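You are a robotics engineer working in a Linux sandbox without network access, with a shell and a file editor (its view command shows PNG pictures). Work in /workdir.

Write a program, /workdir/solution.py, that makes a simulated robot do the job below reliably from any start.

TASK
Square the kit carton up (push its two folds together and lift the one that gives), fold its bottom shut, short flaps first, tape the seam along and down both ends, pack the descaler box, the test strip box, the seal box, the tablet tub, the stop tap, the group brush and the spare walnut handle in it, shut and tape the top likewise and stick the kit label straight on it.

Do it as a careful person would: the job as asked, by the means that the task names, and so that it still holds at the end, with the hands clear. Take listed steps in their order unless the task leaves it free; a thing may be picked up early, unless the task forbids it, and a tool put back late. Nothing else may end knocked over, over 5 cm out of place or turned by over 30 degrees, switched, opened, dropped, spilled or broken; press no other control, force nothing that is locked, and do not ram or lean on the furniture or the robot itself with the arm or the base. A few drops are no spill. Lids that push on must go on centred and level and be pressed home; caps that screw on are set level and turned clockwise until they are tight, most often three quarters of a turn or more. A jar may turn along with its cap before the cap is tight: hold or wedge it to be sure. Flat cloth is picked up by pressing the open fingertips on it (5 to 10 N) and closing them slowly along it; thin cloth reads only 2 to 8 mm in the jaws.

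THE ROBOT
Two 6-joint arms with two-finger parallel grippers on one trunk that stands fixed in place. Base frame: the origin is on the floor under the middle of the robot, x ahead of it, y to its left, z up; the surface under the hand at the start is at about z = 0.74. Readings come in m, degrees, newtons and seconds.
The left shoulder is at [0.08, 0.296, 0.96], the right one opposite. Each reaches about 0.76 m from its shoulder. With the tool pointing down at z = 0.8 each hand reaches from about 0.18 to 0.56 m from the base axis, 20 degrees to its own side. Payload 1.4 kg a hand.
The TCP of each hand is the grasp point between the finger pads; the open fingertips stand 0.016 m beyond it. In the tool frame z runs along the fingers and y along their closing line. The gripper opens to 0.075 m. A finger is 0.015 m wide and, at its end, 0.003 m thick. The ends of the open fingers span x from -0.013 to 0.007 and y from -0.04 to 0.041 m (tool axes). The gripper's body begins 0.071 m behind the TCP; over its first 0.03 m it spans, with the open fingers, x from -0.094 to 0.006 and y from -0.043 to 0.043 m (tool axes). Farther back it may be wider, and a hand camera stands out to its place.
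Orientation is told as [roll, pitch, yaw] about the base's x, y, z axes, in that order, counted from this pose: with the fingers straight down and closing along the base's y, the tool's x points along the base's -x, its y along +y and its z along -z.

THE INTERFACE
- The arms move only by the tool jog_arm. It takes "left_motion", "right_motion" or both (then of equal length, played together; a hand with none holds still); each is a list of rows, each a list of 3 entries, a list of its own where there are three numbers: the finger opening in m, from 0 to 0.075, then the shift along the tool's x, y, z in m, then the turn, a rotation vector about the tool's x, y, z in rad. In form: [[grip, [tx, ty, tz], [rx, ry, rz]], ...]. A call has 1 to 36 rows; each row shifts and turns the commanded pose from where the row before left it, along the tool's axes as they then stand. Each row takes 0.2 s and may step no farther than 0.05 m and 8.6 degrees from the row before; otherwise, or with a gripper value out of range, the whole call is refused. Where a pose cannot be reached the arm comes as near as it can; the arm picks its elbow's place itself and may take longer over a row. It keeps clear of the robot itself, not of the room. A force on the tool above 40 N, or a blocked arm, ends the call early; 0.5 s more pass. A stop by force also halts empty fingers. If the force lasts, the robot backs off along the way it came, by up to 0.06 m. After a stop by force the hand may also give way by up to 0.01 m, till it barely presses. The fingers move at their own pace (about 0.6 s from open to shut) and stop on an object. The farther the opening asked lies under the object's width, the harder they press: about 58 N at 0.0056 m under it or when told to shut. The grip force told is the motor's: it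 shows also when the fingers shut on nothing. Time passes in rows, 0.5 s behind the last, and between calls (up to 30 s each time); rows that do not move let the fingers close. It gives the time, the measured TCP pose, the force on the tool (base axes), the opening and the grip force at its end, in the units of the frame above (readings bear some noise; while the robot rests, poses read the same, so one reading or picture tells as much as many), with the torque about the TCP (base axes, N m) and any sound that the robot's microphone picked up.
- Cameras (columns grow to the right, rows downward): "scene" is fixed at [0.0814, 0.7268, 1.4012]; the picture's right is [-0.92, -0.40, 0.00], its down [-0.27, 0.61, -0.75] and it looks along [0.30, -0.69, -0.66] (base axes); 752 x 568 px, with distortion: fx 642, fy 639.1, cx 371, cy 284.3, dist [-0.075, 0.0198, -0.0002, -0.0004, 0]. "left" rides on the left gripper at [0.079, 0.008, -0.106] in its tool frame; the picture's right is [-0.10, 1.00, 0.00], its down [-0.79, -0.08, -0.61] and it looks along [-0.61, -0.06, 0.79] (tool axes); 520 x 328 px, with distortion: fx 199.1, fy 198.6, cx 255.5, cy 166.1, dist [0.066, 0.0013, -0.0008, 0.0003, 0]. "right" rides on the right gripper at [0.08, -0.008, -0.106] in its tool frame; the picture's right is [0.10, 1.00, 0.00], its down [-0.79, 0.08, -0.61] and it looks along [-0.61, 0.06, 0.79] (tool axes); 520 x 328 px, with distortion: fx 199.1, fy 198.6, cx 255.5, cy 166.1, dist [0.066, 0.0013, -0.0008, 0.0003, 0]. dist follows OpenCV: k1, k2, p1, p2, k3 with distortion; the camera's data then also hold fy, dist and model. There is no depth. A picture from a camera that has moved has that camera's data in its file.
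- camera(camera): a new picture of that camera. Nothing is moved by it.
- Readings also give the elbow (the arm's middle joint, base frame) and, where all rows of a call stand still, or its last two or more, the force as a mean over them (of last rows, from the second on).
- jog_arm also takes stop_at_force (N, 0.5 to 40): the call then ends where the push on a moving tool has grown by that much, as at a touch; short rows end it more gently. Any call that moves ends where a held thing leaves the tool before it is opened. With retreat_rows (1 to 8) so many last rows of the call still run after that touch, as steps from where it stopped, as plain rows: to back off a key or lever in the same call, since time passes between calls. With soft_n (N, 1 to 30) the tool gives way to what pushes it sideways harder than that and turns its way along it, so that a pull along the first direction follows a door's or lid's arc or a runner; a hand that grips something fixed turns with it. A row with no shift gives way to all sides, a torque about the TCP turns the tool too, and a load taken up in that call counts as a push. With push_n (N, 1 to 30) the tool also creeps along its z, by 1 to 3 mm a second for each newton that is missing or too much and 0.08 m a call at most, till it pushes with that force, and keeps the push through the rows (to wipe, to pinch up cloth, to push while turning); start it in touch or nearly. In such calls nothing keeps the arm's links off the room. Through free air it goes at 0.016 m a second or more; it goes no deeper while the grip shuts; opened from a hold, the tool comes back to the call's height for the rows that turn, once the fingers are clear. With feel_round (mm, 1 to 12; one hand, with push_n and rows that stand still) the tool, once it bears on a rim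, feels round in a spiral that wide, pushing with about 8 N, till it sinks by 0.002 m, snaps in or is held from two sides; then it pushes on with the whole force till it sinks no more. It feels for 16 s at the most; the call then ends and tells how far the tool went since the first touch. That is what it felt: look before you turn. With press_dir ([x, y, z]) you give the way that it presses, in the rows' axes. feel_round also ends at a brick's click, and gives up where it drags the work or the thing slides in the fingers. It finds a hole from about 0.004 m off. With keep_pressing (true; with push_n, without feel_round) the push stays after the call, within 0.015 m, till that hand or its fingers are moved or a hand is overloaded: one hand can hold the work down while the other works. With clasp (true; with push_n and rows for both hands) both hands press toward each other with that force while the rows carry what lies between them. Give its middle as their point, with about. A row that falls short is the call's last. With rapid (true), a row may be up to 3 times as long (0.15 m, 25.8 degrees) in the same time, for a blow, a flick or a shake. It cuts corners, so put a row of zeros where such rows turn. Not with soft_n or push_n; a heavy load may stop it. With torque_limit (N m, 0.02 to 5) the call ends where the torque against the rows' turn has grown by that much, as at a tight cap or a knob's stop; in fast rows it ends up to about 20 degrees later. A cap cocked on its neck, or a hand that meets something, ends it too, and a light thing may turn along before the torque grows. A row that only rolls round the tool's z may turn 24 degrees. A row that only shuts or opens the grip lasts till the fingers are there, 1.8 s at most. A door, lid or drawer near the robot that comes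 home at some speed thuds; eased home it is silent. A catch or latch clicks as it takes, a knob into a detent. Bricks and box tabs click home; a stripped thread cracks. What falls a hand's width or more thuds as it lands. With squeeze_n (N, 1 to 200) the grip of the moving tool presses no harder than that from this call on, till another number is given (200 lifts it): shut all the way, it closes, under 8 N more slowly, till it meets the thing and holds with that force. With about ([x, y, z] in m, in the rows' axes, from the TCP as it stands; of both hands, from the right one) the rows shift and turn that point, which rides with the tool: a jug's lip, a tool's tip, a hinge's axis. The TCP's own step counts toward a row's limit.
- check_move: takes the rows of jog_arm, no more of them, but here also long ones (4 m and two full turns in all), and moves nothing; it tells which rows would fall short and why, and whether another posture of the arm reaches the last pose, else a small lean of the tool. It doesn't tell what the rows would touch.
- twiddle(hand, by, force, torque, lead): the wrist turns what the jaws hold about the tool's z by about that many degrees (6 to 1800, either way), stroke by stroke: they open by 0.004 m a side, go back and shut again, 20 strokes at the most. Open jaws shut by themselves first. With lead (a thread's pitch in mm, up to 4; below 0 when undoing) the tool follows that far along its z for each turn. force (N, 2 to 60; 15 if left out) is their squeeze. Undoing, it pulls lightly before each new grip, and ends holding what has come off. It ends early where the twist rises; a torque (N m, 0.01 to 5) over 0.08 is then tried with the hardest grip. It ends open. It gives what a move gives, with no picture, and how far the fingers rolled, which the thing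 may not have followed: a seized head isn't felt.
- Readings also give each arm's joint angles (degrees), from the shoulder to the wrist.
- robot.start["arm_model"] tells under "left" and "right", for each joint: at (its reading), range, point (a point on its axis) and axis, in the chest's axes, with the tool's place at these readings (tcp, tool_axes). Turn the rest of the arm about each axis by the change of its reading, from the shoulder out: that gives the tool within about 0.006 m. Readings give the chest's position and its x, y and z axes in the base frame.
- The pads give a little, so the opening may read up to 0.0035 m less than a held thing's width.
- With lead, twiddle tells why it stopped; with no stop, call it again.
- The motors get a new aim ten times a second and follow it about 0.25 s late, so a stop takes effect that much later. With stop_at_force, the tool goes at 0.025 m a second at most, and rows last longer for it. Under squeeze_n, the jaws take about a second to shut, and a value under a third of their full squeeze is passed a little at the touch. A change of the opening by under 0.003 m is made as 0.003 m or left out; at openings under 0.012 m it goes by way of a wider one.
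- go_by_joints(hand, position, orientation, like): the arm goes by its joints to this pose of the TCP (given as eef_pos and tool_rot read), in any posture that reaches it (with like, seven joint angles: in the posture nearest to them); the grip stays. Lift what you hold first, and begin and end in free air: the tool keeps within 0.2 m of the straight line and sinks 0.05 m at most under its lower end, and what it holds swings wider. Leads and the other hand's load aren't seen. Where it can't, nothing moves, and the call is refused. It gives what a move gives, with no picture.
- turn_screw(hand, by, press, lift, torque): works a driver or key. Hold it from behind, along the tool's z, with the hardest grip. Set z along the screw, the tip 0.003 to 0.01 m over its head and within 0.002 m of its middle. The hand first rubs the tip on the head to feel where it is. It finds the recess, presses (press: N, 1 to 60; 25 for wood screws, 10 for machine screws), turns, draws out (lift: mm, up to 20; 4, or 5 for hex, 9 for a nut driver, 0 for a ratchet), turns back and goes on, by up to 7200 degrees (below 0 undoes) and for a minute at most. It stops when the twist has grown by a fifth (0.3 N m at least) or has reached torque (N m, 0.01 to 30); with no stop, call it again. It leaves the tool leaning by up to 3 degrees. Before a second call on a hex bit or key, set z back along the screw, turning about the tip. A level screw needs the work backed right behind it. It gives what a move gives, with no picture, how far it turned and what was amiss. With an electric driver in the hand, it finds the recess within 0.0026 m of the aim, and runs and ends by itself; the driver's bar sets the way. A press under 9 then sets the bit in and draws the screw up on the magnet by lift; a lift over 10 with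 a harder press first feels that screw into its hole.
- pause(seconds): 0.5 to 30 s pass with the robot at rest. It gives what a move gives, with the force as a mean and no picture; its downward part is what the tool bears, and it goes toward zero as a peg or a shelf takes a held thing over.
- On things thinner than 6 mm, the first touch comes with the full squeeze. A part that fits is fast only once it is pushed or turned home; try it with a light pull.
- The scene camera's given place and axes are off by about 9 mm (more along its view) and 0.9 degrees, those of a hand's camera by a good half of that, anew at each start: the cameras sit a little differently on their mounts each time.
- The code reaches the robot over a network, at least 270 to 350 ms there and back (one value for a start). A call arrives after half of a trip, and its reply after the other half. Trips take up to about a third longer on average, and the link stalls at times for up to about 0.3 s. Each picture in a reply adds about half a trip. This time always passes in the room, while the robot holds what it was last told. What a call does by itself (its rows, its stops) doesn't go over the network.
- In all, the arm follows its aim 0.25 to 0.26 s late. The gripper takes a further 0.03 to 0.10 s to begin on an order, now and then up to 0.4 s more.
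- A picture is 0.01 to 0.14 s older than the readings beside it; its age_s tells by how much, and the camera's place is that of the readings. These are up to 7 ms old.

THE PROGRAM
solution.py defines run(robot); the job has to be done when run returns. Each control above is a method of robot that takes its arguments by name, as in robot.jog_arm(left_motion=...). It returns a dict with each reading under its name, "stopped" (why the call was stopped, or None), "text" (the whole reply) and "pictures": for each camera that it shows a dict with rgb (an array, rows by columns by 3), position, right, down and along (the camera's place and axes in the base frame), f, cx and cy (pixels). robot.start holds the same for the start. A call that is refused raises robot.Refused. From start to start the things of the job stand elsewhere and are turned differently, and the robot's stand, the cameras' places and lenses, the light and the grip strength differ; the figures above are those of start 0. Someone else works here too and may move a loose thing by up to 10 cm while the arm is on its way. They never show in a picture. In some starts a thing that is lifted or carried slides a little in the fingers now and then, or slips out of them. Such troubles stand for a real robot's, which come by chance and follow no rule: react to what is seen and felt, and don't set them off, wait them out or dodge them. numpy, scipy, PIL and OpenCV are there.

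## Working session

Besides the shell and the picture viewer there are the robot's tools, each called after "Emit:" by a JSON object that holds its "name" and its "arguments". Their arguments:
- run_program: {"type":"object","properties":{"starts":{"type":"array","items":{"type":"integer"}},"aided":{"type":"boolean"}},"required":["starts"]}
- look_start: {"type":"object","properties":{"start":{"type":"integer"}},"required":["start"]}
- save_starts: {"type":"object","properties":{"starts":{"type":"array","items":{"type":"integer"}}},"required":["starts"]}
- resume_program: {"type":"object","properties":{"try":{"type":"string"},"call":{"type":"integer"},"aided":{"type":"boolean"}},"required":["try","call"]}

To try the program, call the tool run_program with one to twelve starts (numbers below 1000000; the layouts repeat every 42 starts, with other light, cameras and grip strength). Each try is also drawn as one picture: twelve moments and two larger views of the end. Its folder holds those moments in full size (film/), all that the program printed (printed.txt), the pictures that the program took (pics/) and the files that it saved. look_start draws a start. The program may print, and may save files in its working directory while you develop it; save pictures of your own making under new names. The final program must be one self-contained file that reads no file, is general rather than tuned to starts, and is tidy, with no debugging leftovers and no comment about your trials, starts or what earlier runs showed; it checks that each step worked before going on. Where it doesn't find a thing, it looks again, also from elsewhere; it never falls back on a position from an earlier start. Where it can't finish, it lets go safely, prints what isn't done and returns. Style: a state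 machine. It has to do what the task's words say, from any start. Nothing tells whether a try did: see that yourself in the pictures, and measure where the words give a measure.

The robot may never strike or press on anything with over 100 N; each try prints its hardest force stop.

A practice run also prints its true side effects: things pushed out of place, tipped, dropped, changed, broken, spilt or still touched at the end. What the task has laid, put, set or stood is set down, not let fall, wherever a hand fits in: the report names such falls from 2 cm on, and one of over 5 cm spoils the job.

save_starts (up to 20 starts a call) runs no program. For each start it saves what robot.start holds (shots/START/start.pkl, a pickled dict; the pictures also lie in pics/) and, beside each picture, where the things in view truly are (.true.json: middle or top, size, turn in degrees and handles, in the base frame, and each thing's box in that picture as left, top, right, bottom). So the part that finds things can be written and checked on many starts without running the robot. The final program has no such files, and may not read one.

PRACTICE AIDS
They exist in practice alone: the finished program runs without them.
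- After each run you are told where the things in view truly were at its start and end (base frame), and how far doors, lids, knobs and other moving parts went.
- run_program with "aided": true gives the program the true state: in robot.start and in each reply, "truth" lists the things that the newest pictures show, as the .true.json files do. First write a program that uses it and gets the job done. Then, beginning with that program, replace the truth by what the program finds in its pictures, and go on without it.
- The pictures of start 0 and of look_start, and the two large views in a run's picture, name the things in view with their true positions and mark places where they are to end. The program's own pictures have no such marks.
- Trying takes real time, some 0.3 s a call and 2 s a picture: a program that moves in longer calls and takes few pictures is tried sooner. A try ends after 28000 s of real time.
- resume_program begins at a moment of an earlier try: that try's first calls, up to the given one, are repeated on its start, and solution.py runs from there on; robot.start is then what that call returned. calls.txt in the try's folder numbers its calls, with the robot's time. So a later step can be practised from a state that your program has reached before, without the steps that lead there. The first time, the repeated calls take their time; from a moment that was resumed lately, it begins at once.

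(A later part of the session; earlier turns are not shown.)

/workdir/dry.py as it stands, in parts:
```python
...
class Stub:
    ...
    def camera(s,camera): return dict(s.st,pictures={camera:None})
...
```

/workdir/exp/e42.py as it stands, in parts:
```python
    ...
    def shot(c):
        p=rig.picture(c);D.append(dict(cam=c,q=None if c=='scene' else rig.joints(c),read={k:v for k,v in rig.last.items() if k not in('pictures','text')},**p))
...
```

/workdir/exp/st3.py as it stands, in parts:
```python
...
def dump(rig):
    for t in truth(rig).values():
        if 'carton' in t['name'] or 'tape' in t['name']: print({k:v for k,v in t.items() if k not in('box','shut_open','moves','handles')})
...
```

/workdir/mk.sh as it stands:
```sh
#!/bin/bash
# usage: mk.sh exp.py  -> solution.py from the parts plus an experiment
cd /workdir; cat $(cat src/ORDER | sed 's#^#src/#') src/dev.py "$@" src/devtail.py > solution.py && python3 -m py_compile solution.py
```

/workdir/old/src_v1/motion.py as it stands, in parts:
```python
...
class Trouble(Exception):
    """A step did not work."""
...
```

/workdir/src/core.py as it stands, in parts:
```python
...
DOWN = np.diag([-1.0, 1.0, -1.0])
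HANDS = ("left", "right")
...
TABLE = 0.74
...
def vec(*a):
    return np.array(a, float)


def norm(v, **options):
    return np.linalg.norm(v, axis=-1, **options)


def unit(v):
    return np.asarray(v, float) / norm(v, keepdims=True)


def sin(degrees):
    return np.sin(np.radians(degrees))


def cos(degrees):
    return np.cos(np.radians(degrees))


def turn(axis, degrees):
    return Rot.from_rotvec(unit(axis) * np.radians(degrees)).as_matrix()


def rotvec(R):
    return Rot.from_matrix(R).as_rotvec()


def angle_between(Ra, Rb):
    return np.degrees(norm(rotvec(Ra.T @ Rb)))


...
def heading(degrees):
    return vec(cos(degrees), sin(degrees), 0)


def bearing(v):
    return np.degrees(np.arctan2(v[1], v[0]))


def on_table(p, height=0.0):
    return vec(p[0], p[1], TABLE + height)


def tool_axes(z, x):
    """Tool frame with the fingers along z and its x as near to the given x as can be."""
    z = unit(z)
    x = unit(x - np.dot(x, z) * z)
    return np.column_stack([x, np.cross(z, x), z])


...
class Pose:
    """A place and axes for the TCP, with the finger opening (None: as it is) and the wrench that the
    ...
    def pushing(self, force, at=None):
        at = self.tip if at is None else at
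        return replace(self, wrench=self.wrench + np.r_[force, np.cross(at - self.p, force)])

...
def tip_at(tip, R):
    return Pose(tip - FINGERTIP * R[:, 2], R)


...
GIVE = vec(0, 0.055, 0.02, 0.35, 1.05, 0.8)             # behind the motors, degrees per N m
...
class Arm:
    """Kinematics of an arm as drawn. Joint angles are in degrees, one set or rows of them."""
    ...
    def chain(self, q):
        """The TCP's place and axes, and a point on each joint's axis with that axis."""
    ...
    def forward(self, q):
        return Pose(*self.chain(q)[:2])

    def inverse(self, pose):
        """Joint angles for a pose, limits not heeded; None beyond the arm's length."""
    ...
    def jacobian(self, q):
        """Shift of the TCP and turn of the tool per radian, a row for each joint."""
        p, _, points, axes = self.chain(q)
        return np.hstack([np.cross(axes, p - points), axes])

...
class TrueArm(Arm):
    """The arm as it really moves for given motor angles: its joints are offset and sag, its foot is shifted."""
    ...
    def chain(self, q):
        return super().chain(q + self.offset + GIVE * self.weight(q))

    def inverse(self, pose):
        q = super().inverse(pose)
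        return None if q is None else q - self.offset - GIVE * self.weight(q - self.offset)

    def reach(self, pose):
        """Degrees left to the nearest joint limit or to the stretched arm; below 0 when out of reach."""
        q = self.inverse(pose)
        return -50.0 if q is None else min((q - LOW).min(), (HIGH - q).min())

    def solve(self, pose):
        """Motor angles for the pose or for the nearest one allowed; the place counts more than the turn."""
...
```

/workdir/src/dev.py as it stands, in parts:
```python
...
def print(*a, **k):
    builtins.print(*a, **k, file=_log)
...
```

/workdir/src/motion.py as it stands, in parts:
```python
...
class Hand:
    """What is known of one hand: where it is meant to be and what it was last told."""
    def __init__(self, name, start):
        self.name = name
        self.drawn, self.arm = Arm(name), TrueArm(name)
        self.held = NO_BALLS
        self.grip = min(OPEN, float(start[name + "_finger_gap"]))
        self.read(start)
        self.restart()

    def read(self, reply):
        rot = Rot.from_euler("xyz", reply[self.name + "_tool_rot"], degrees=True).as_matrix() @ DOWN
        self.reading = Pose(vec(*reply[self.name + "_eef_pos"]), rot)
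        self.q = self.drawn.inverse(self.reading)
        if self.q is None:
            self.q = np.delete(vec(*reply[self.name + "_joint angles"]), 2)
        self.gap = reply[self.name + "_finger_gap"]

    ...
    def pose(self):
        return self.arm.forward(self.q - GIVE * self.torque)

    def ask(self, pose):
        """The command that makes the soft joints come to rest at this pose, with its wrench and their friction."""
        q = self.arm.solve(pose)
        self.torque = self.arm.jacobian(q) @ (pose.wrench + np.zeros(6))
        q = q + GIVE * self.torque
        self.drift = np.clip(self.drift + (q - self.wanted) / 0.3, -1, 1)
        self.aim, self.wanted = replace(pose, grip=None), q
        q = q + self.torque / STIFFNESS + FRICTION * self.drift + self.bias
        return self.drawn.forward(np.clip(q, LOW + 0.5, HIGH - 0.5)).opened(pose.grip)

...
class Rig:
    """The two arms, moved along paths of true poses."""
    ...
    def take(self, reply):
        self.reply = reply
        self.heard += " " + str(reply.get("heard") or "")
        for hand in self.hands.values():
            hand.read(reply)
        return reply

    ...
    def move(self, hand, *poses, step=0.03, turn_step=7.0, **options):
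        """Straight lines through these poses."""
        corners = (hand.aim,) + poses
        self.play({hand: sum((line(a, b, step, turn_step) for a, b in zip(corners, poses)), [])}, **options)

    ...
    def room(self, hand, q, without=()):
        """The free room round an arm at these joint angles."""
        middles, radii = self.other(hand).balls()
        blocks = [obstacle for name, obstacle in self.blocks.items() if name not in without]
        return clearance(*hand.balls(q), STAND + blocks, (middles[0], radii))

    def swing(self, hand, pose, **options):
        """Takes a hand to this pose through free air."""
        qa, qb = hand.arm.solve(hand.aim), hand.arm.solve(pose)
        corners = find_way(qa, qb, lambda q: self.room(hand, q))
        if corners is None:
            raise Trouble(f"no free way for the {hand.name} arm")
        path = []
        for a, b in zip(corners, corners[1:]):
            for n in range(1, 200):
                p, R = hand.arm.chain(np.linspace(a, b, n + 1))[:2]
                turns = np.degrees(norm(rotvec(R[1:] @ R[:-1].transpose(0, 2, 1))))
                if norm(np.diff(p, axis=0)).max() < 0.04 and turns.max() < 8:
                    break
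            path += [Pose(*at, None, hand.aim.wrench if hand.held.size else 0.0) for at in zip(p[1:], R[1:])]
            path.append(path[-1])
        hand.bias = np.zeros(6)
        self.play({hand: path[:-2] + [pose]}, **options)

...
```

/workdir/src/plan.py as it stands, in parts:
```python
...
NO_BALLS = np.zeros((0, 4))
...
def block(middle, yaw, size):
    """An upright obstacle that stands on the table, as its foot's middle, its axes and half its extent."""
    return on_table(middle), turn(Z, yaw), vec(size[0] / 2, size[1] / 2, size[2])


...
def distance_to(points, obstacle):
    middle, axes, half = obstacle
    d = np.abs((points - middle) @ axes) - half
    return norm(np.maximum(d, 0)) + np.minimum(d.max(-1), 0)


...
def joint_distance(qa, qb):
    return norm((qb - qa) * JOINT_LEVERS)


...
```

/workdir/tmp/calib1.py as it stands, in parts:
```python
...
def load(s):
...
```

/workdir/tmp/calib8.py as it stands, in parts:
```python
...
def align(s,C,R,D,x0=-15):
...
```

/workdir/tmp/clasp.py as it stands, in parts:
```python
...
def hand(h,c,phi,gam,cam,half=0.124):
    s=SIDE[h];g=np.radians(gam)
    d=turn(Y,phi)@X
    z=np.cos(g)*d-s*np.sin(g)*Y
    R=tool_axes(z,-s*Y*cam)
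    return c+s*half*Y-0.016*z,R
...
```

```bash
cd /workdir; python3 - <<'E'
s=open('src/motion.py').read()
s=s.replace("""        self.held = NO_BALLS
""","""        self.held, self.load = NO_BALLS, (0.0, np.zeros(3))
""")
s=s.replace("""        self.torque = self.arm.jacobian(q) @ (pose.wrench + np.zeros(6))
""","""        weight, middle = self.load
        self.torque = self.arm.jacobian(q) @ pose.pushing(weight * Z, pose.p + pose.R @ middle).wrench
""")
s=s.replace("Pose(*at, None, hand.aim.wrench if hand.held.size else 0.0)","Pose(*at)")
open('src/motion.py','w').write(s)
E
cat > src/camera.py <<'E'
# ---------------------------------------------------------------- cameras and their calibration

class Picture:
    """One picture. Its camera's place and axes are those told until a calibration sets them."""

    def __init__(self, shot, hand=None):
        self.rgb = np.asarray(shot["rgb"])
        self.focus, self.centre = vec(shot["f"], shot.get("fy", shot["f"])), vec(shot["cx"], shot["cy"])
        self.dist = vec(*shot.get("dist", np.zeros(5)))
        self.place = vec(*shot["position"])
        self.axes = Rot.from_matrix(np.column_stack([shot["right"], shot["down"], shot["along"]])).as_matrix()
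        self.name, self.mount = "scene", (self.place, self.axes)
        if hand is not None:
            p, R = hand.reading.p, hand.reading.R
            self.name, self.q, self.gap = hand.name, hand.q - GIVE * hand.torque, hand.gap
            self.mount = R.T @ (self.place - p), R.T @ self.axes

    def project(self, points):
        """Pixels and depths of points."""
        local = (points - self.place) @ self.axes
        flat = np.clip(local[..., :2] / np.maximum(local[..., 2:], 1e-3), -2, 2)
        r = np.minimum((flat ** 2).sum(-1, keepdims=True), 3.0 if self.dist[0] > 0 else 1.0)
        return flat * (1 + r * (self.dist[0] + r * self.dist[1])) * self.focus + self.centre, local[..., 2]

    def directions(self, pixels):
        """Unit rays through pixels, in the camera's axes."""
        bent = flat = (pixels - self.centre) / self.focus
        for _ in range(8):
            r = (flat ** 2).sum(-1, keepdims=True)
            flat = bent / (1 + r * (self.dist[0] + r * self.dist[1]))
        return unit(np.concatenate([flat, np.ones_like(flat[..., :1])], -1))

    def hidden(self):
        """The pixels that the camera's own fingers may cover."""
        mask = np.zeros(self.rgb.shape[:2], np.uint8)
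        if self.name != "scene":
            tool = self.axes @ self.mount[1].T
            origin = self.place - tool @ self.mount[0]
            for side in (-1, 1):
                corners = [[x, side * (self.gap / 2 + y), z] for z, xs, ys in FINGER_HULL for x in xs for y in ys]
                outline = self.project(origin + np.array(corners) @ tool.T)[0]
                cv2.fillConvexPoly(mask, cv2.convexHull(outline.astype(np.int32)), 1)
        return cv2.dilate(mask, np.ones((9, 9), np.uint8)) > 0

    def features(self):
        grey = cv2.cvtColor(self.rgb, cv2.COLOR_RGB2GRAY)
        points, looks = cv2.SIFT_create(1200, contrastThreshold=0.015).detectAndCompute(grey, np.uint8(~self.hidden()))
        if len(points) < 2:
            return np.zeros((2, 3)), np.zeros((2, 128), np.float32)
        return self.directions(np.array([point.pt for point in points]) - 0.25), np.sqrt(looks / looks.sum(1)[:, None])


FINGER_HULL = ((0.017, (-0.013, 0.008), (-0.001, 0.005)), (-0.03, (-0.04, 0.012), (-0.001, 0.02)),
               (-0.075, (-0.09, 0.012), (-0.012, 0.028)))


def match_features(pictures):
    """For the features that two pictures share: both pictures' numbers and both rays."""
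    features = [picture.features() for picture in pictures]
    found = []
    for a, (rays_a, looks_a) in enumerate(features):
        for b, (rays_b, looks_b) in enumerate(features[:a]):
            if norm(pictures[a].place - pictures[b].place) < 0.03:
                continue
            likeness = looks_a @ looks_b.T
            i, j = np.arange(len(likeness)), likeness.argmax(1)
            best, mutual = likeness[i, j], likeness.argmax(0)[j] == i
            likeness[i, j] = -1
            good = mutual & (1 - best < 0.64 * (1 - likeness.max(1))) & (norm(rays_a - rays_b[j]) > 0.015)
            if good.sum() >= 6:
                found.append((np.full(good.sum(), a), np.full(good.sum(), b), rays_a[good], rays_b[j[good]]))
    if not found:
        raise Trouble("the pictures have nothing in common")
    return [np.concatenate(part) for part in zip(*found)]


def epipolar_system(places, axes, matches, scale):
    """Normal equations for shifting and turning each camera so that matched rays meet, and by what they miss."""
    A, B, rays_a, rays_b = matches
    a, b = np.einsum("nij,nj->ni", axes[A], rays_a), np.einsum("nij,nj->ni", axes[B], rays_b)
    length = norm(places[B] - places[A], keepdims=True)
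    t = (places[B] - places[A]) / length
    ab, ta, tb = np.cross(a, b), np.cross(t, a), np.cross(t, b)
    size = np.sqrt((ta ** 2 + tb ** 2).sum(1, keepdims=True) + 0.01)
    miss = (t * ab).sum(1, keepdims=True)
    by_shift = (ab - t * miss) / length
    slopes = np.hstack([-by_shift, np.cross(tb, a), by_shift, np.cross(b, ta)]) / size
    miss = (miss / size)[:, 0]
    weight = 0.3 / (1 + (miss / scale) ** 2) / scale
    columns = np.hstack([A[:, None] * 6 + np.arange(6), B[:, None] * 6 + np.arange(6)])
    J = sparse.csr_matrix(((slopes * weight[:, None]).ravel(), columns.ravel(), np.arange(len(miss) + 1) * 12),
                          shape=(len(miss), 6 * len(places)))
    return (J.T @ J).toarray(), J.T @ (weight * miss), miss


class Calibration:
    """How far cameras and arms are from where they are read, in mm and degrees: each camera's shift and turn
    on its mount, then for each arm its joints' offsets and the TCP's error in the posture it began in."""
    SPREAD = np.r_[[6] * 3, [0.6] * 3, ([3.5] * 3 + [0.5] * 3 + [0.3] * 3 + [3] * 3 + [4] * 3) * 2]
    PLACE = {"scene": 0, "left": 6, "right": 21}

    def __init__(self, postures):
        self.postures = postures
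        self.errors = np.zeros(len(self.SPREAD))

    def arm(self, name, errors=None):
        own = (self.errors if errors is None else errors)[self.PLACE[name] + 6:][:9]
        q = self.postures[name]
        return TrueArm(name, own[:6], own[6:] / 1000 + Arm(name).forward(q).p - TrueArm(name, own[:6]).forward(q).p)

    def cameras(self, pictures, errors):
        places, axes = (np.array(part) for part in zip(*(picture.mount for picture in pictures)))
        for name, k in self.PLACE.items():
            own = [i for i, picture in enumerate(pictures) if picture.name == name]
            places[own] += axes[own] @ errors[k:k + 3] / 1000
            axes[own] = axes[own] @ Rot.from_rotvec(errors[k + 3:k + 6], degrees=True).as_matrix()
            if own and name != "scene":
                p, R = self.arm(name, errors).chain(np.array([pictures[i].q for i in own]))[:2]
                places[own], axes[own] = p + np.einsum("nij,nj->ni", R, places[own]), R @ axes[own]
        return places, axes

    def apply(self, pictures):
        for picture, place, axes in zip(pictures, *self.cameras(pictures, self.errors)):
            picture.place, picture.axes = place, axes

    def fit(self, pictures):
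        """Finds the errors from what the pictures share; returns how many matches agree with them."""
        matches = match_features(pictures)
        for scale in np.geomspace(0.08, 0.003, 24):
            places, axes = self.cameras(pictures, self.errors)
            H, g, miss = epipolar_system(places, axes, matches, scale)
            moved = (self.cameras(pictures, self.errors + step) for step in np.eye(len(self.errors)) * 0.01)
            J = np.array([np.c_[p - places, rotvec(R @ axes.transpose(0, 2, 1))].ravel() / 0.01 for p, R in moved])
            self.errors -= np.linalg.solve(J @ H @ J.T + np.diag(self.SPREAD ** -2), J @ g + self.errors / self.SPREAD ** 2)
        self.apply(pictures)
        self.matches = matches
        return (np.abs(miss) < 0.005).sum()


E
cat > tmp/cal_new.py <<'E'
import pickle,sys,time,json
for f in('core','plan','motion','camera'): exec(open(f'src/{f}.py').read())
np.set_printoptions(suppress=True,linewidth=200,precision=2)
src=open('tmp/calib8.py').read();exec(src.split('\n',1)[1].split('if __name__')[0])
def tri(P,M):
    A,B,ra,rb=M;C=np.array([p.place for p in P]);R=np.array([p.axes for p in P])
    a=np.einsum('nij,nj->ni',R[A],ra);b=np.einsum('nij,nj->ni',R[B],rb);t=C[B]-C[A];n=np.cross(a,b);nn=(n*n).sum(1)
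    s=(np.cross(t,b)*n).sum(1)/nn;u=(np.cross(t,a)*n).sum(1)/nn;pa=C[A]+s[:,None]*a;pb=C[B]+u[:,None]*b
    ok=(nn>0.1)&(norm(pa-pb)<0.002)&(s>0)&(u>0);return ((pa+pb)/2)[ok]
for s in (14,8,3):
    D=pickle.load(open(f'runs/068_start{s}/cal.pkl','rb'));st=pickle.load(open(f'shots/{s}/start.pkl','rb'))
    for stride,se in ((1,4),(1,20),(2,4),(3,4)):
        Ds=D[:1]+D[1::stride];P=[Picture(d,None if d['cam']=='scene' else Hand(d['cam'],d['read'])) for d in Ds]
        cal=Calibration({h:Hand(h,st).q for h in HANDS});cal.SPREAD=cal.SPREAD.copy();cal.SPREAD[[18,19,20,33,34,35]]=se;t=time.time();n=cal.fit(P)
        print(s,stride,se,n,len(cal.matches[0]),f'{time.time()-t:.1f}s');print('  S',cal.errors[:6],'\n  L',cal.errors[6:21],'\n  R',cal.errors[21:])
        W=tri(P,cal.matches);T=W[(np.abs(W[:,2]-0.74)<0.012)&(W[:,0]<1)]
        x=least_squares(lambda x:T[:,2]-0.74-x[0]/1000-(T[:,:2]-[0.4,0])@np.radians(x[1:]),[0,0,0],loss='cauchy',f_scale=0.001).x;print('  table',len(T),x,end=' ')
        align(s,np.array([p.place for p in P]),np.array([p.axes for p in P]),Ds,0)
cv2.imwrite('tmp/a.png',np.hstack([np.where(p.hidden()[...,None],p.rgb//2+np.uint8([100,0,0]),p.rgb) for p in (P[2],P[-2])])[...,::-1])
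E
python3 tmp/cal_new.py
```

```text
14 1 4 42067 69164 6.1s
  S [-0.9  -0.64 10.35 -0.51 -0.1   0.46] 
  L [-3.74  3.11 -1.06 -0.55  0.03  0.17 -0.25 -0.28  0.52  2.31 -1.36  2.74 -2.95  8.08  3.01] 
  R [  1.8   -2.58  -6.76   0.15   0.18   0.19  -0.31  -0.19   0.14   5.28  -1.08  -2.89   1.64 -10.61   0.63]
  table 312 [-6.09  2.33  0.46] 14 shift [-4.15  1.72  0.12 -2.29  4.49  0.5  -0.3 ] 923 med 0.29017513362963415
14 1 20 42058 69164 6.6s
  S [-0.3   0.17  2.86 -0.34 -0.02  0.37] 
  L [-3.93  3.   -1.   -0.56  0.09  0.11 -0.27 -0.3   0.52  2.32 -1.36  2.66 -5.87  2.27 14.86] 
  R [  2.06  -2.63  -6.73   0.15   0.12   0.27  -0.21  -0.21   0.14   5.29  -1.08  -2.99  -0.88 -17.5   12.48]
  table 91 [12.75 -0.76 -0.03] 14 shift [-6.78 -4.27 11.72 -2.37  4.03  0.7  -0.36] 911 med 0.2737080034401057
14 2 4 9941 16778 2.9s
  S [-0.92  0.46  6.27 -0.46 -0.1   0.4 ] 
  L [-3.25  4.42 -1.36 -0.44 -0.02  0.2  -0.33 -0.13  0.11  2.64 -1.34  2.73 -2.21  7.78  2.93] 
  R [ 1.18 -1.51 -6.26  0.2   0.34 -0.01 -0.36 -0.26  0.25  5.16 -1.08 -2.55  1.74 -9.16 -0.51]
  table 77 [-4.96  2.02  0.28] 14 shift [-3.68  2.45  0.24 -1.69  4.61  0.45 -0.44] 470 med 0.2610366639810219
14 3 4 5583 8741 1.9s
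  S [-0.52  0.89  4.76 -0.5  -0.13  0.23] 
  L [-2.82  4.82 -3.02 -0.49 -0.03  0.16 -0.43  0.03  0.36  2.23 -1.27  2.84 -1.06  6.97  0.75] 
  R [ 1.94 -2.1  -5.23  0.21  0.3   0.   -0.46  0.07  0.    5.36 -1.05 -2.85  0.74 -7.8   1.22]
  table 61 [-0.45  0.88 -0.28] 14 shift [-4.37  3.53  1.08 -4.18  6.87  0.15 -0.59] 356 med 0.3421420235244726
8 1 4 36086 60637 5.5s
  S [-2.3   1.96 -2.88 -0.03 -0.55 -0.4 ] 
  L [ -3.47  -0.57 -10.22  -0.04   0.39   0.32   0.13   0.24   0.36  -0.26   0.85   3.85  -0.07   0.76   0.42] 
  R [ 0.56  0.03 -3.02 -0.16  0.63  0.21  0.02  0.04  0.18  1.01 -0.71 -4.01 -0.27 -2.55 -0.75]
  table 324 [ 5.98 -0.46 -1.51] 8 shift [-3.93  1.46 -3.54 -0.13  6.13  1.63  0.56] 523 med 0.26943428767125116
8 1 20 36091 60637 5.6s
  S [-1.12  1.01 -2.01  0.03 -0.19 -0.23] 
  L [ -3.5   -0.57 -10.23  -0.04   0.4    0.31   0.1    0.24   0.36  -0.26   0.85   3.84  -1.02 -11.52  -3.7 ] 
  R [  0.61   0.03  -3.02  -0.16   0.61   0.23   0.06   0.04   0.18   1.01  -0.71  -4.03  -1.1  -14.97  -4.88]
  table 438 [ 1.62  1.05 -2.83] 8 shift [ -4.79 -10.77  -7.7   -0.09   6.09   1.85   0.63] 519 med 0.2625571939280979
8 2 4 7519 13580 2.8s
  S [-2.63  1.42 -1.87 -0.08 -0.55 -0.28] 
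  L [-2.01 -1.67 -7.72 -0.01  0.28  0.2   0.    0.26  0.22 -0.14  0.85  3.69 -1.4   0.16  1.31] 
  R [ 0.62 -0.66 -3.14 -0.23  0.58  0.22 -0.1   0.2   0.22  0.77 -0.77 -4.07  0.73 -1.57 -1.48]
  table 85 [ 7.64 -0.71 -1.15] 8 shift [-3.58  1.3  -2.66 -0.06  5.79  1.12 -0.44] 341 med 0.27531151337950227
8 3 4 3576 6601 2.1s
  S [-2.6   1.31 -1.42 -0.08 -0.49 -0.29] 
  L [-2.51 -1.05 -8.35 -0.02  0.32  0.26  0.05  0.23  0.13 -0.01  0.81  3.71 -1.15  0.58  0.77] 
  R [ 0.86 -0.2  -1.12 -0.12  0.62  0.27 -0.04  0.04  0.02  1.18 -0.68 -4.02  0.43 -1.83 -0.83]
  table 24 [-2.73  0.82  0.25] 8 shift [-1.96  1.84 -2.64 -1.34  9.28 -1.73 -0.54] 171 med 0.27752115464823984
3 1 4 52860 82295 6.6s
  S [ 0.32  1.    0.02 -0.29  0.11  0.29] 
  L [-4.61  2.24  5.5  -0.43  0.04  0.23 -0.47  0.16  0.48  0.97 -2.1   2.89  0.05 -0.53  1.04] 
  R [ 6.68 -3.5  -4.68 -0.34  0.62  0.37 -0.41  0.23 -0.   -3.44  0.17  2.61  0.06  0.87 -0.74]
  table 570 [-6.29  2.6   0.88] 3 shift [-3.14 -3.89 -4.19 -1.42  4.45 -0.79 -0.46] 651 med 0.3211267442128815
3 1 20 52866 82295 6.6s
  S [ 0.19  0.64  0.06 -0.21  0.09  0.25] 
  L [-4.59  2.24  5.5  -0.43  0.03  0.24 -0.47  0.16  0.48  0.97 -2.1   2.9   0.83  1.81  3.49] 
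  R [ 6.66 -3.49 -4.69 -0.34  0.63  0.36 -0.41  0.23 -0.   -3.44  0.17  2.61  0.83  3.25  1.69]
  table 454 [-4.17  2.3   0.36] 3 shift [-2.35 -1.55 -1.75 -1.42  4.49 -0.8  -0.41] 654 med 0.3238861804963188
3 2 4 14345 21817 2.6s
  S [ 0.31  1.    0.14 -0.31  0.12  0.17] 
  L [-4.84  1.03  5.29 -0.54  0.07  0.23 -0.36  0.18  0.31  1.16 -2.12  2.95 -0.17 -0.38  1.64] 
  R [ 5.79 -3.07 -4.75 -0.34  0.7   0.37 -0.32  0.06 -0.22 -3.08  0.19  2.55  0.26  0.69 -1.3 ]
  table 159 [-9.57  3.51  0.33] 3 shift [-3.63 -4.21 -3.59 -4.34  2.63 -1.97 -0.81] 372 med 0.36248984432205056
3 3 4 5485 9132 1.9s
  S [ 0.46  0.95  0.07 -0.28  0.1   0.17] 
  L [-4.1   1.11  5.71 -0.54  0.01  0.15 -0.24  0.14  0.3   1.02 -2.08  2.79 -0.29  1.55  1.26] 
  R [ 6.9  -4.37 -3.97 -0.38  0.69  0.24 -0.22 -0.03 -0.15 -3.22  0.13  2.63  0.33 -1.19 -0.95]
  table 95 [4.7  0.58 0.97] 3 shift [-2.36 -3.9  -5.5  -2.22  2.35 -0.76  0.13] 256 med 0.36505293055581495
```

View /workdir/tmp/a.png

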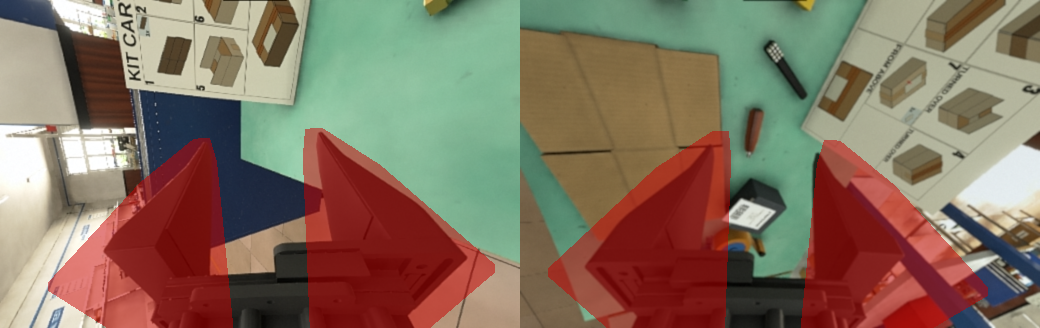

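```bash
cd /workdir; python3 - <<'E'
s=open('src/camera.py').read()
s=s.replace("""    def __init__(self, postures):
        self.postures = postures
""","""    POSTURE = vec(0, 20, 85, 75, 90, 0)

    def __init__(self):
""").replace("q = self.postures[name]","q = self.POSTURE").replace("in the posture it began in","in a middle posture")
s=s.replace("np.r_[[6] * 3, [0.6] * 3, ([3.5] * 3 + [0.5] * 3 + [0.3] * 3 + [3] * 3 + [4] * 3) * 2]","np.r_[4, 4, 9, [0.6] * 3, ([3, 3, 6] + [0.4] * 3 + [0.3] * 3 + [3] * 3 + [3] * 3) * 2]")
s=s.replace("""        return cv2.dilate(mask, np.ones((9, 9), np.uint8)) > 0""","""            mask[int(0.73 * len(mask)):] = 1
        return cv2.dilate(mask, np.ones((15, 15), np.uint8)) > 0""")
open('src/camera.py','w').write(s)
s=open('tmp/cal_new.py').read()
s=s.replace("Calibration({h:Hand(h,st).q for h in HANDS})","Calibration()").replace("((1,4),(1,20),(2,4),(3,4))","((1,3),(2,3))")
open('tmp/cal_new.py','w').write(s)
E
python3 tmp/cal_new.py
```

```text
14 1 3 40774 64373 6.2s
  S [ 0.28  0.44 13.5  -0.51  0.09  0.47] 
  L [-3.86  3.13 -1.   -0.55  0.07  0.12 -0.24 -0.3   0.52  2.31 -1.36  2.68 -0.91 -0.78  1.37] 
  R [ 1.88 -2.61 -6.84  0.15  0.16  0.22 -0.23 -0.21  0.15  5.27 -1.08 -2.93  0.41  0.35  0.01]
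  table 364 [-7.31  2.41  0.57] 14 shift [-1.14 -1.69 -1.22 -2.35  4.13  0.61 -0.19] 918 med 0.27514625480553423
14 2 3 9596 15547 2.7s
  S [ 0.14  0.73  9.62 -0.5   0.08  0.43] 
  L [-3.24  4.38 -1.29 -0.44  0.01  0.12 -0.18 -0.17  0.1   2.66 -1.35  2.65 -0.49 -0.09  1.79] 
  R [ 1.46 -1.23 -6.65  0.21  0.27  0.08 -0.13 -0.3   0.28  5.15 -1.09 -2.64  0.27 -0.08 -0.68]
  table 78 [-6.45  2.21  0.51] 14 shift [-1.52 -1.38 -1.31 -1.47  3.5   0.74  0.43] 473 med 0.22507995343166828
8 1 3 34785 56591 5.8s
  S [-1.07  0.79 -6.58 -0.04 -0.53 -0.4 ] 
  L [ -3.44  -0.58 -10.37  -0.04   0.38   0.34   0.16   0.23   0.37  -0.27   0.85   3.87  -0.63  -0.67   0.2 ] 
  R [ 0.8   0.05 -3.05 -0.16  0.58  0.27  0.02  0.04  0.18  1.01 -0.71 -4.08  0.4  -0.33 -0.42]
  table 304 [ 6.34 -0.43 -1.5 ] 8 shift [-2.78 -0.05 -2.85 -0.21  6.34  1.49  0.62] 527 med 0.26782099830317535
8 2 3 7268 12617 2.6s
  S [-1.19  0.53 -4.44 -0.05 -0.58 -0.29] 
  L [-2.03 -1.51 -8.67 -0.02  0.26  0.21  0.09  0.22  0.21 -0.12  0.85  3.7  -1.39 -0.53  1.01] 
  R [ 0.85 -0.41 -3.37 -0.21  0.54  0.26 -0.1   0.19  0.24  0.75 -0.77 -4.12  0.99 -0.25 -1.17]
  table 80 [ 7.27 -2.34  0.42] 8 shift [-2.23  0.09 -2.28 -0.16  6.02  0.78  0.06] 346 med 0.26683195473114674
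3 1 3 50929 76892 6.0s
  S [-0.01  0.34  0.34 -0.25  0.04  0.27] 
  L [-4.62  2.31  5.53 -0.42  0.05  0.21 -0.46  0.17  0.48  0.96 -2.1   2.87  0.33 -0.87  1.16] 
  R [ 6.58 -3.55 -4.76 -0.35  0.65  0.34 -0.37  0.23 -0.   -3.43  0.17  2.64 -0.25  0.96 -1.  ]
  table 564 [-6.12  2.61  0.81] 3 shift [-3.36  0.11 -3.89 -1.45  4.35 -0.69 -0.33] 653 med 0.32662987707078317
3 2 3 13964 20469 2.8s
  S [ 0.02  0.36  0.48 -0.27  0.04  0.15] 
  L [-4.85  1.16  5.53 -0.51  0.08  0.22 -0.37  0.19  0.31  1.14 -2.11  2.95  0.25 -0.99  1.64] 
  R [ 5.72 -2.76 -4.87 -0.32  0.71  0.37 -0.31  0.07 -0.23 -3.07  0.18  2.55 -0.18  1.09 -1.47]
  table 152 [-8.88  3.4   0.26] 3 shift [-3.97 -0.28 -3.24 -4.33  2.89 -1.79 -0.8 ] 373 med 0.3793317607340815
```

```bash
cd /workdir; python3 - <<'E'
s=open('src/camera.py').read()
s=s.replace("[0.3] * 3 + [3] * 3 + [3] * 3) * 2]","[0.3] * 3 + [3] * 3 + [1.5] * 3) * 2]")
s=s.replace("        self.matches = matches\n","")
s+='''def view_of(target, distance, azimuth, elevation, roll=0.0):
    """The pose in which a hand's camera, looking this way, shows the target above the fingers."""
    way = cos(elevation) * heading(azimuth) - sin(elevation) * Z
    R = turn(way, roll) @ tool_axes(way, -sin(elevation) * heading(azimuth) - cos(elevation) * Z) @ turn(Y, 14)
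    return Pose(target - distance * way - R @ vec(0.08, 0, -0.106), R)


'''
open('src/camera.py','w').write(s)
E
cat > src/survey.py <<'E'
# ---------------------------------------------------------------- the job

class Job(Rig):
    def __init__(self, robot):
        super().__init__(robot)
        self.calibration = Calibration()

    def picture(self, hand=None):
        name = hand.name if hand else "scene"
        picture = Picture(self.take({**self.reply, "heard": None, **self.robot.camera(camera=name)})["pictures"][name], hand)
        self.calibration.apply([picture])
        return picture

    def park(self, *hands):
        for hand in hands:
            self.swing(hand, Pose(vec(0.27, 0.42 * hand.arm.side, 0.99), DOWN))

    def tour(self, hand, poses):
        """Pictures from these poses, taken in a short order."""
        pictures, poses = [], list(poses)
        while poses:
            pose = poses.pop(int(np.argmin([joint_distance(hand.q, hand.arm.solve(pose)) for pose in poses])))
            self.swing(hand, pose)
            self.pause(0.5)
            pictures.append(self.picture(hand))
        return pictures

    def survey(self):
        """Looks at the table from many postures and learns from it where cameras and hands truly are."""
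        self.blocks = {"things": block(vec(0.6, 0), 0, (0.9, 1.6, 0.1)), "card": block(vec(0.82, 0), 0, (0.4, 1.0, 0.32))}
        self.park(self.left, self.right)
        pictures = [self.picture()]
        chance = np.random.default_rng(1)
        for hand in self.hands.values():
            s = hand.arm.side
            poses = [view_of(on_table((x, s * y)), 0.36, s * azimuth, elevation) for x, y, azimuth, elevation in
                     ((0.28, 0.0, -40, 72), (0.48, 0.0, -30, 65), (0.6, 0.22, -10, 60), (0.3, 0.3, 0, 76), (0.45, 0.45, 20, 68))]
            while len(poses) < 16:
                target = chance.uniform((0.45, -0.25, TABLE), (0.85, 0.25, 0.95))
                way = target - chance.uniform((0.15, -0.15, 0.92), (0.55, 0.5, 1.25)) * [1, s, 1]
                pose = view_of(target, norm(way), bearing(way), np.degrees(np.arcsin(-way[2] / norm(way))), chance.uniform(-100, 100))
                if hand.arm.reach(pose) > 8 and self.room(hand, hand.arm.inverse(pose))[0] > 0.04:
                    poses.append(pose)
            pictures += self.tour(hand, poses)
            self.park(hand)
        agreeing = self.calibration.fit(pictures)
        if agreeing < 1000:
            raise Trouble("the cameras could not be calibrated")
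        for hand in self.hands.values():
            hand.arm = self.calibration.arm(hand.name)
            hand.aim = hand.arm.forward(hand.wanted)
        self.pictures = pictures
E
cat > src/dev.py <<'E'


import builtins, sys, pickle, os, traceback, time
_log = open("log.txt", "w", buffering=1)
def print(*a, **k):
    builtins.print(*a, **k, file=_log)
np.set_printoptions(suppress=True,linewidth=200,precision=4)
def start_no(): return int(os.path.basename(os.getcwd()).split('start')[-1].split('_')[0])
TRUTH={};FRESH=set();NCALL=[0]
def show(rig,tag="",*hands):
    s=f"{NCALL[0]} {rig.reply['time_s']:.0f}s {tag}"
    for h in hands:
        P=h.pose;s+=f" | {h.name[0]} {P.p.round(3)} off{((P.p-h.aim.p)*1000).round(0).astype(int)} {angle_between(P.R,h.aim.R):.0f}d g{h.gap*1000:.0f}"
    print(s,rig.heard.strip(),parts());rig.heard=""
def theta():
    w=[TRUTH[n]['now'] if 'back' not in n else 180-TRUTH[n]['now'] for n in FRESH if n.endswith(' wall')]
    return w[0] if w else None
def parts():
    T=TRUTH;s=""
    if 'kit carton' in FRESH: t=T['kit carton'];s+=f"C{t['centre']} y{t['yaw']:.0f} t{t['tilt']:.0f} "
    if theta() is not None: s+=f"th={theta():.0f} "
    for n in sorted(FRESH):
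        if 'flap' in n and abs(T[n]['now'])>=2: s+="".join(w[0] for w in n.split()[2:4])+f"={T[n]['now']:.0f} "
    return s
_rec=open("rec.pkl","wb");_take=Rig.take
def _dtake(self,reply):
    NCALL[0]+=1
    if 'truth' in reply: FRESH.clear();FRESH.update(t['name'] for t in reply['truth']);TRUTH.update({t['name']:t for t in reply['truth']})
    if 'out of reach' in reply['text']: print('!!',[l[:150] for l in reply['text'].split('\n') if 'out of reach' in l])
    r=_take(self,reply)
    pickle.dump(dict(n=NCALL[0],state={h.name:(h.pose.p,h.pose.R,h.aim.p,h.aim.R,h.torque) for h in self.hands.values()},**{k:v for k,v in reply.items() if k not in('pictures','text')}),_rec);_rec.flush()
    return r
Rig.take=_dtake
_play=Rig.play
def _dplay(self,paths,**o):
    for h,P in paths.items():
        k=[h.arm.reach(p) for p in P];i=int(np.argmin(k))
        if k[i]<-2: print('!! reach',NCALL[0],h.name,i,len(P),round(k[i],1),P[i].p.round(3),None if k[i]==-50 else h.arm.inverse(P[i]).round())
    return _play(self,paths,**o)
Rig.play=_dplay
def dump_pictures(pics,name):
    pickle.dump([dict(p.__dict__) for p in pics],open(name,'wb'))
E
cat > exp/f1.py <<'E'
def run(robot):
    j=Job(robot);j.survey();print(j.calibration.errors.round(2));dump_pictures(j.pictures,'survey.pkl');pickle.dump(j.calibration.errors,open('cal.pkl','wb'));show(j,'surveyed')
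    j.blocks={'card':j.blocks['card']}
    for n,t in TRUTH.items():
        if 'size' in t and 'centre' in t:
            c,s=vec(*t['centre']),t['size']
            if n=='kit carton': c,s=c+0.085*heading(t['yaw']),(0.41,0.274)
            if n=='kit label': s=(0.14,0.18)
            j.blocks[n]=block(c,t['yaw'],(s[0],s[1],t['foot_top_z'][1]-TABLE+0.008))
    t=TRUTH['kit carton'];C=vec(*t['centre'])
    for h in j.hands.values():
        h.grip=0;s=h.arm.side
        for x,y,lean in ((0.25,0.42,0),(0.36,0.42,0),(0.5,0.4,20),(0.58,0.25,30),(0.3,0.25,0),(0.25,0.1,0),(0.45,0.18,20),(0.56,0.0,30),(0.4,-0.05,20),(0.4,0.08,0),(0.3,-0.1,10)):
            p=on_table((x,s*y));d=unit((p-h.arm.base)*[1,1,0]);R=tool_axes(-Z*cos(lean)+d*sin(lean),-d)
            on=distance_to(p,j.blocks['kit carton'])
            if h.arm.reach(tip_at(p,R))<3 or j.room(h,h.arm.inverse(tip_at(p+0.02*Z,R)),['kit carton'])[0]<0.012 or -0.0125<on<0.015: continue
            j.swing(h,tip_at(p+0.04*Z,R));j.move(h,tip_at(p+0.004*Z,R),tip_at(p+(0.008*Z if on<0 else 0),R).pushing(-3*Z),step=0.012)
            print(h.name,x,s*y,lean,'carton' if on<0 else '',((h.pose.tip-p)*1000).round(1),'read',((h.reading.tip-p)*1000).round(1))
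            j.move(h,tip_at(p+0.04*Z,R))
        j.park(h)
E
echo "core.py plan.py motion.py camera.py survey.py" | tr ' ' '\n' > src/ORDER
cat > dry.py <<'E'
"""dry.py START : runs solution.py against a stub robot that moves as told"""
import sys,pickle,os,json,numpy as np
s=sys.argv[1];st=pickle.load(open(f'shots/{s}/start.pkl','rb'));T={}
for n in('scene','left','right'): T.update({t['name']:t for t in json.load(open(f'shots/{s}/pics/000_{n}.true.json'))['things']})
src=open('solution.py').read();os.makedirs(f'tmp/dry_start{s}',exist_ok=True);os.chdir(f'tmp/dry_start{s}')
import types;M=types.ModuleType('sol');sys.modules['sol']=M;S=M.__dict__;exec(src,S);Rot=S['Rot'];DOWN=S['DOWN']
class Stub:
    Refused=RuntimeError
    def __init__(s): s.start=s.st=dict(st,stopped=None,truth=list(T.values()));s.n=0;s.rows=0;s.pics=0
    def jog_arm(s,**k):
        st=s.st=dict(s.st);s.n+=1
        for h in S['HANDS']:
            p=np.array(st[h+'_eef_pos']);R=Rot.from_euler('xyz',st[h+'_tool_rot'],degrees=True).as_matrix()@DOWN
            for g,t,r in k.get(h+'_motion',[]): p=p+R@t;R=R@Rot.from_rotvec(r).as_matrix();st[h+'_finger_gap']=g;s.rows+=1
            st[h+'_eef_pos']=p;st[h+'_tool_rot']=Rot.from_matrix(R@DOWN).as_euler('xyz',degrees=True)
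        return st
    def pause(s,**k): return s.st
    def camera(s,camera): s.pics+=1;return s.st
S['Calibration'].fit=lambda *a:5000
S['DRY']=True
r=Stub();S['run'](r);S['_log'].flush()
L=open('log.txt').read().split('\n');print(r.n,'calls',r.rows,'rows',r.pics,'pics');print('\n'.join(l[:200] for l in L if len(sys.argv)>2 or '!!' in l or 'Error' in l or 'File' in l or 'Trouble' in l))
E
./mk.sh exp/f1.py; time python3 dry.py 8
```

```text
53 calls 386 rows 33 pics

real	0m2.025s
user	0m2.155s
sys	0m0.048s
```

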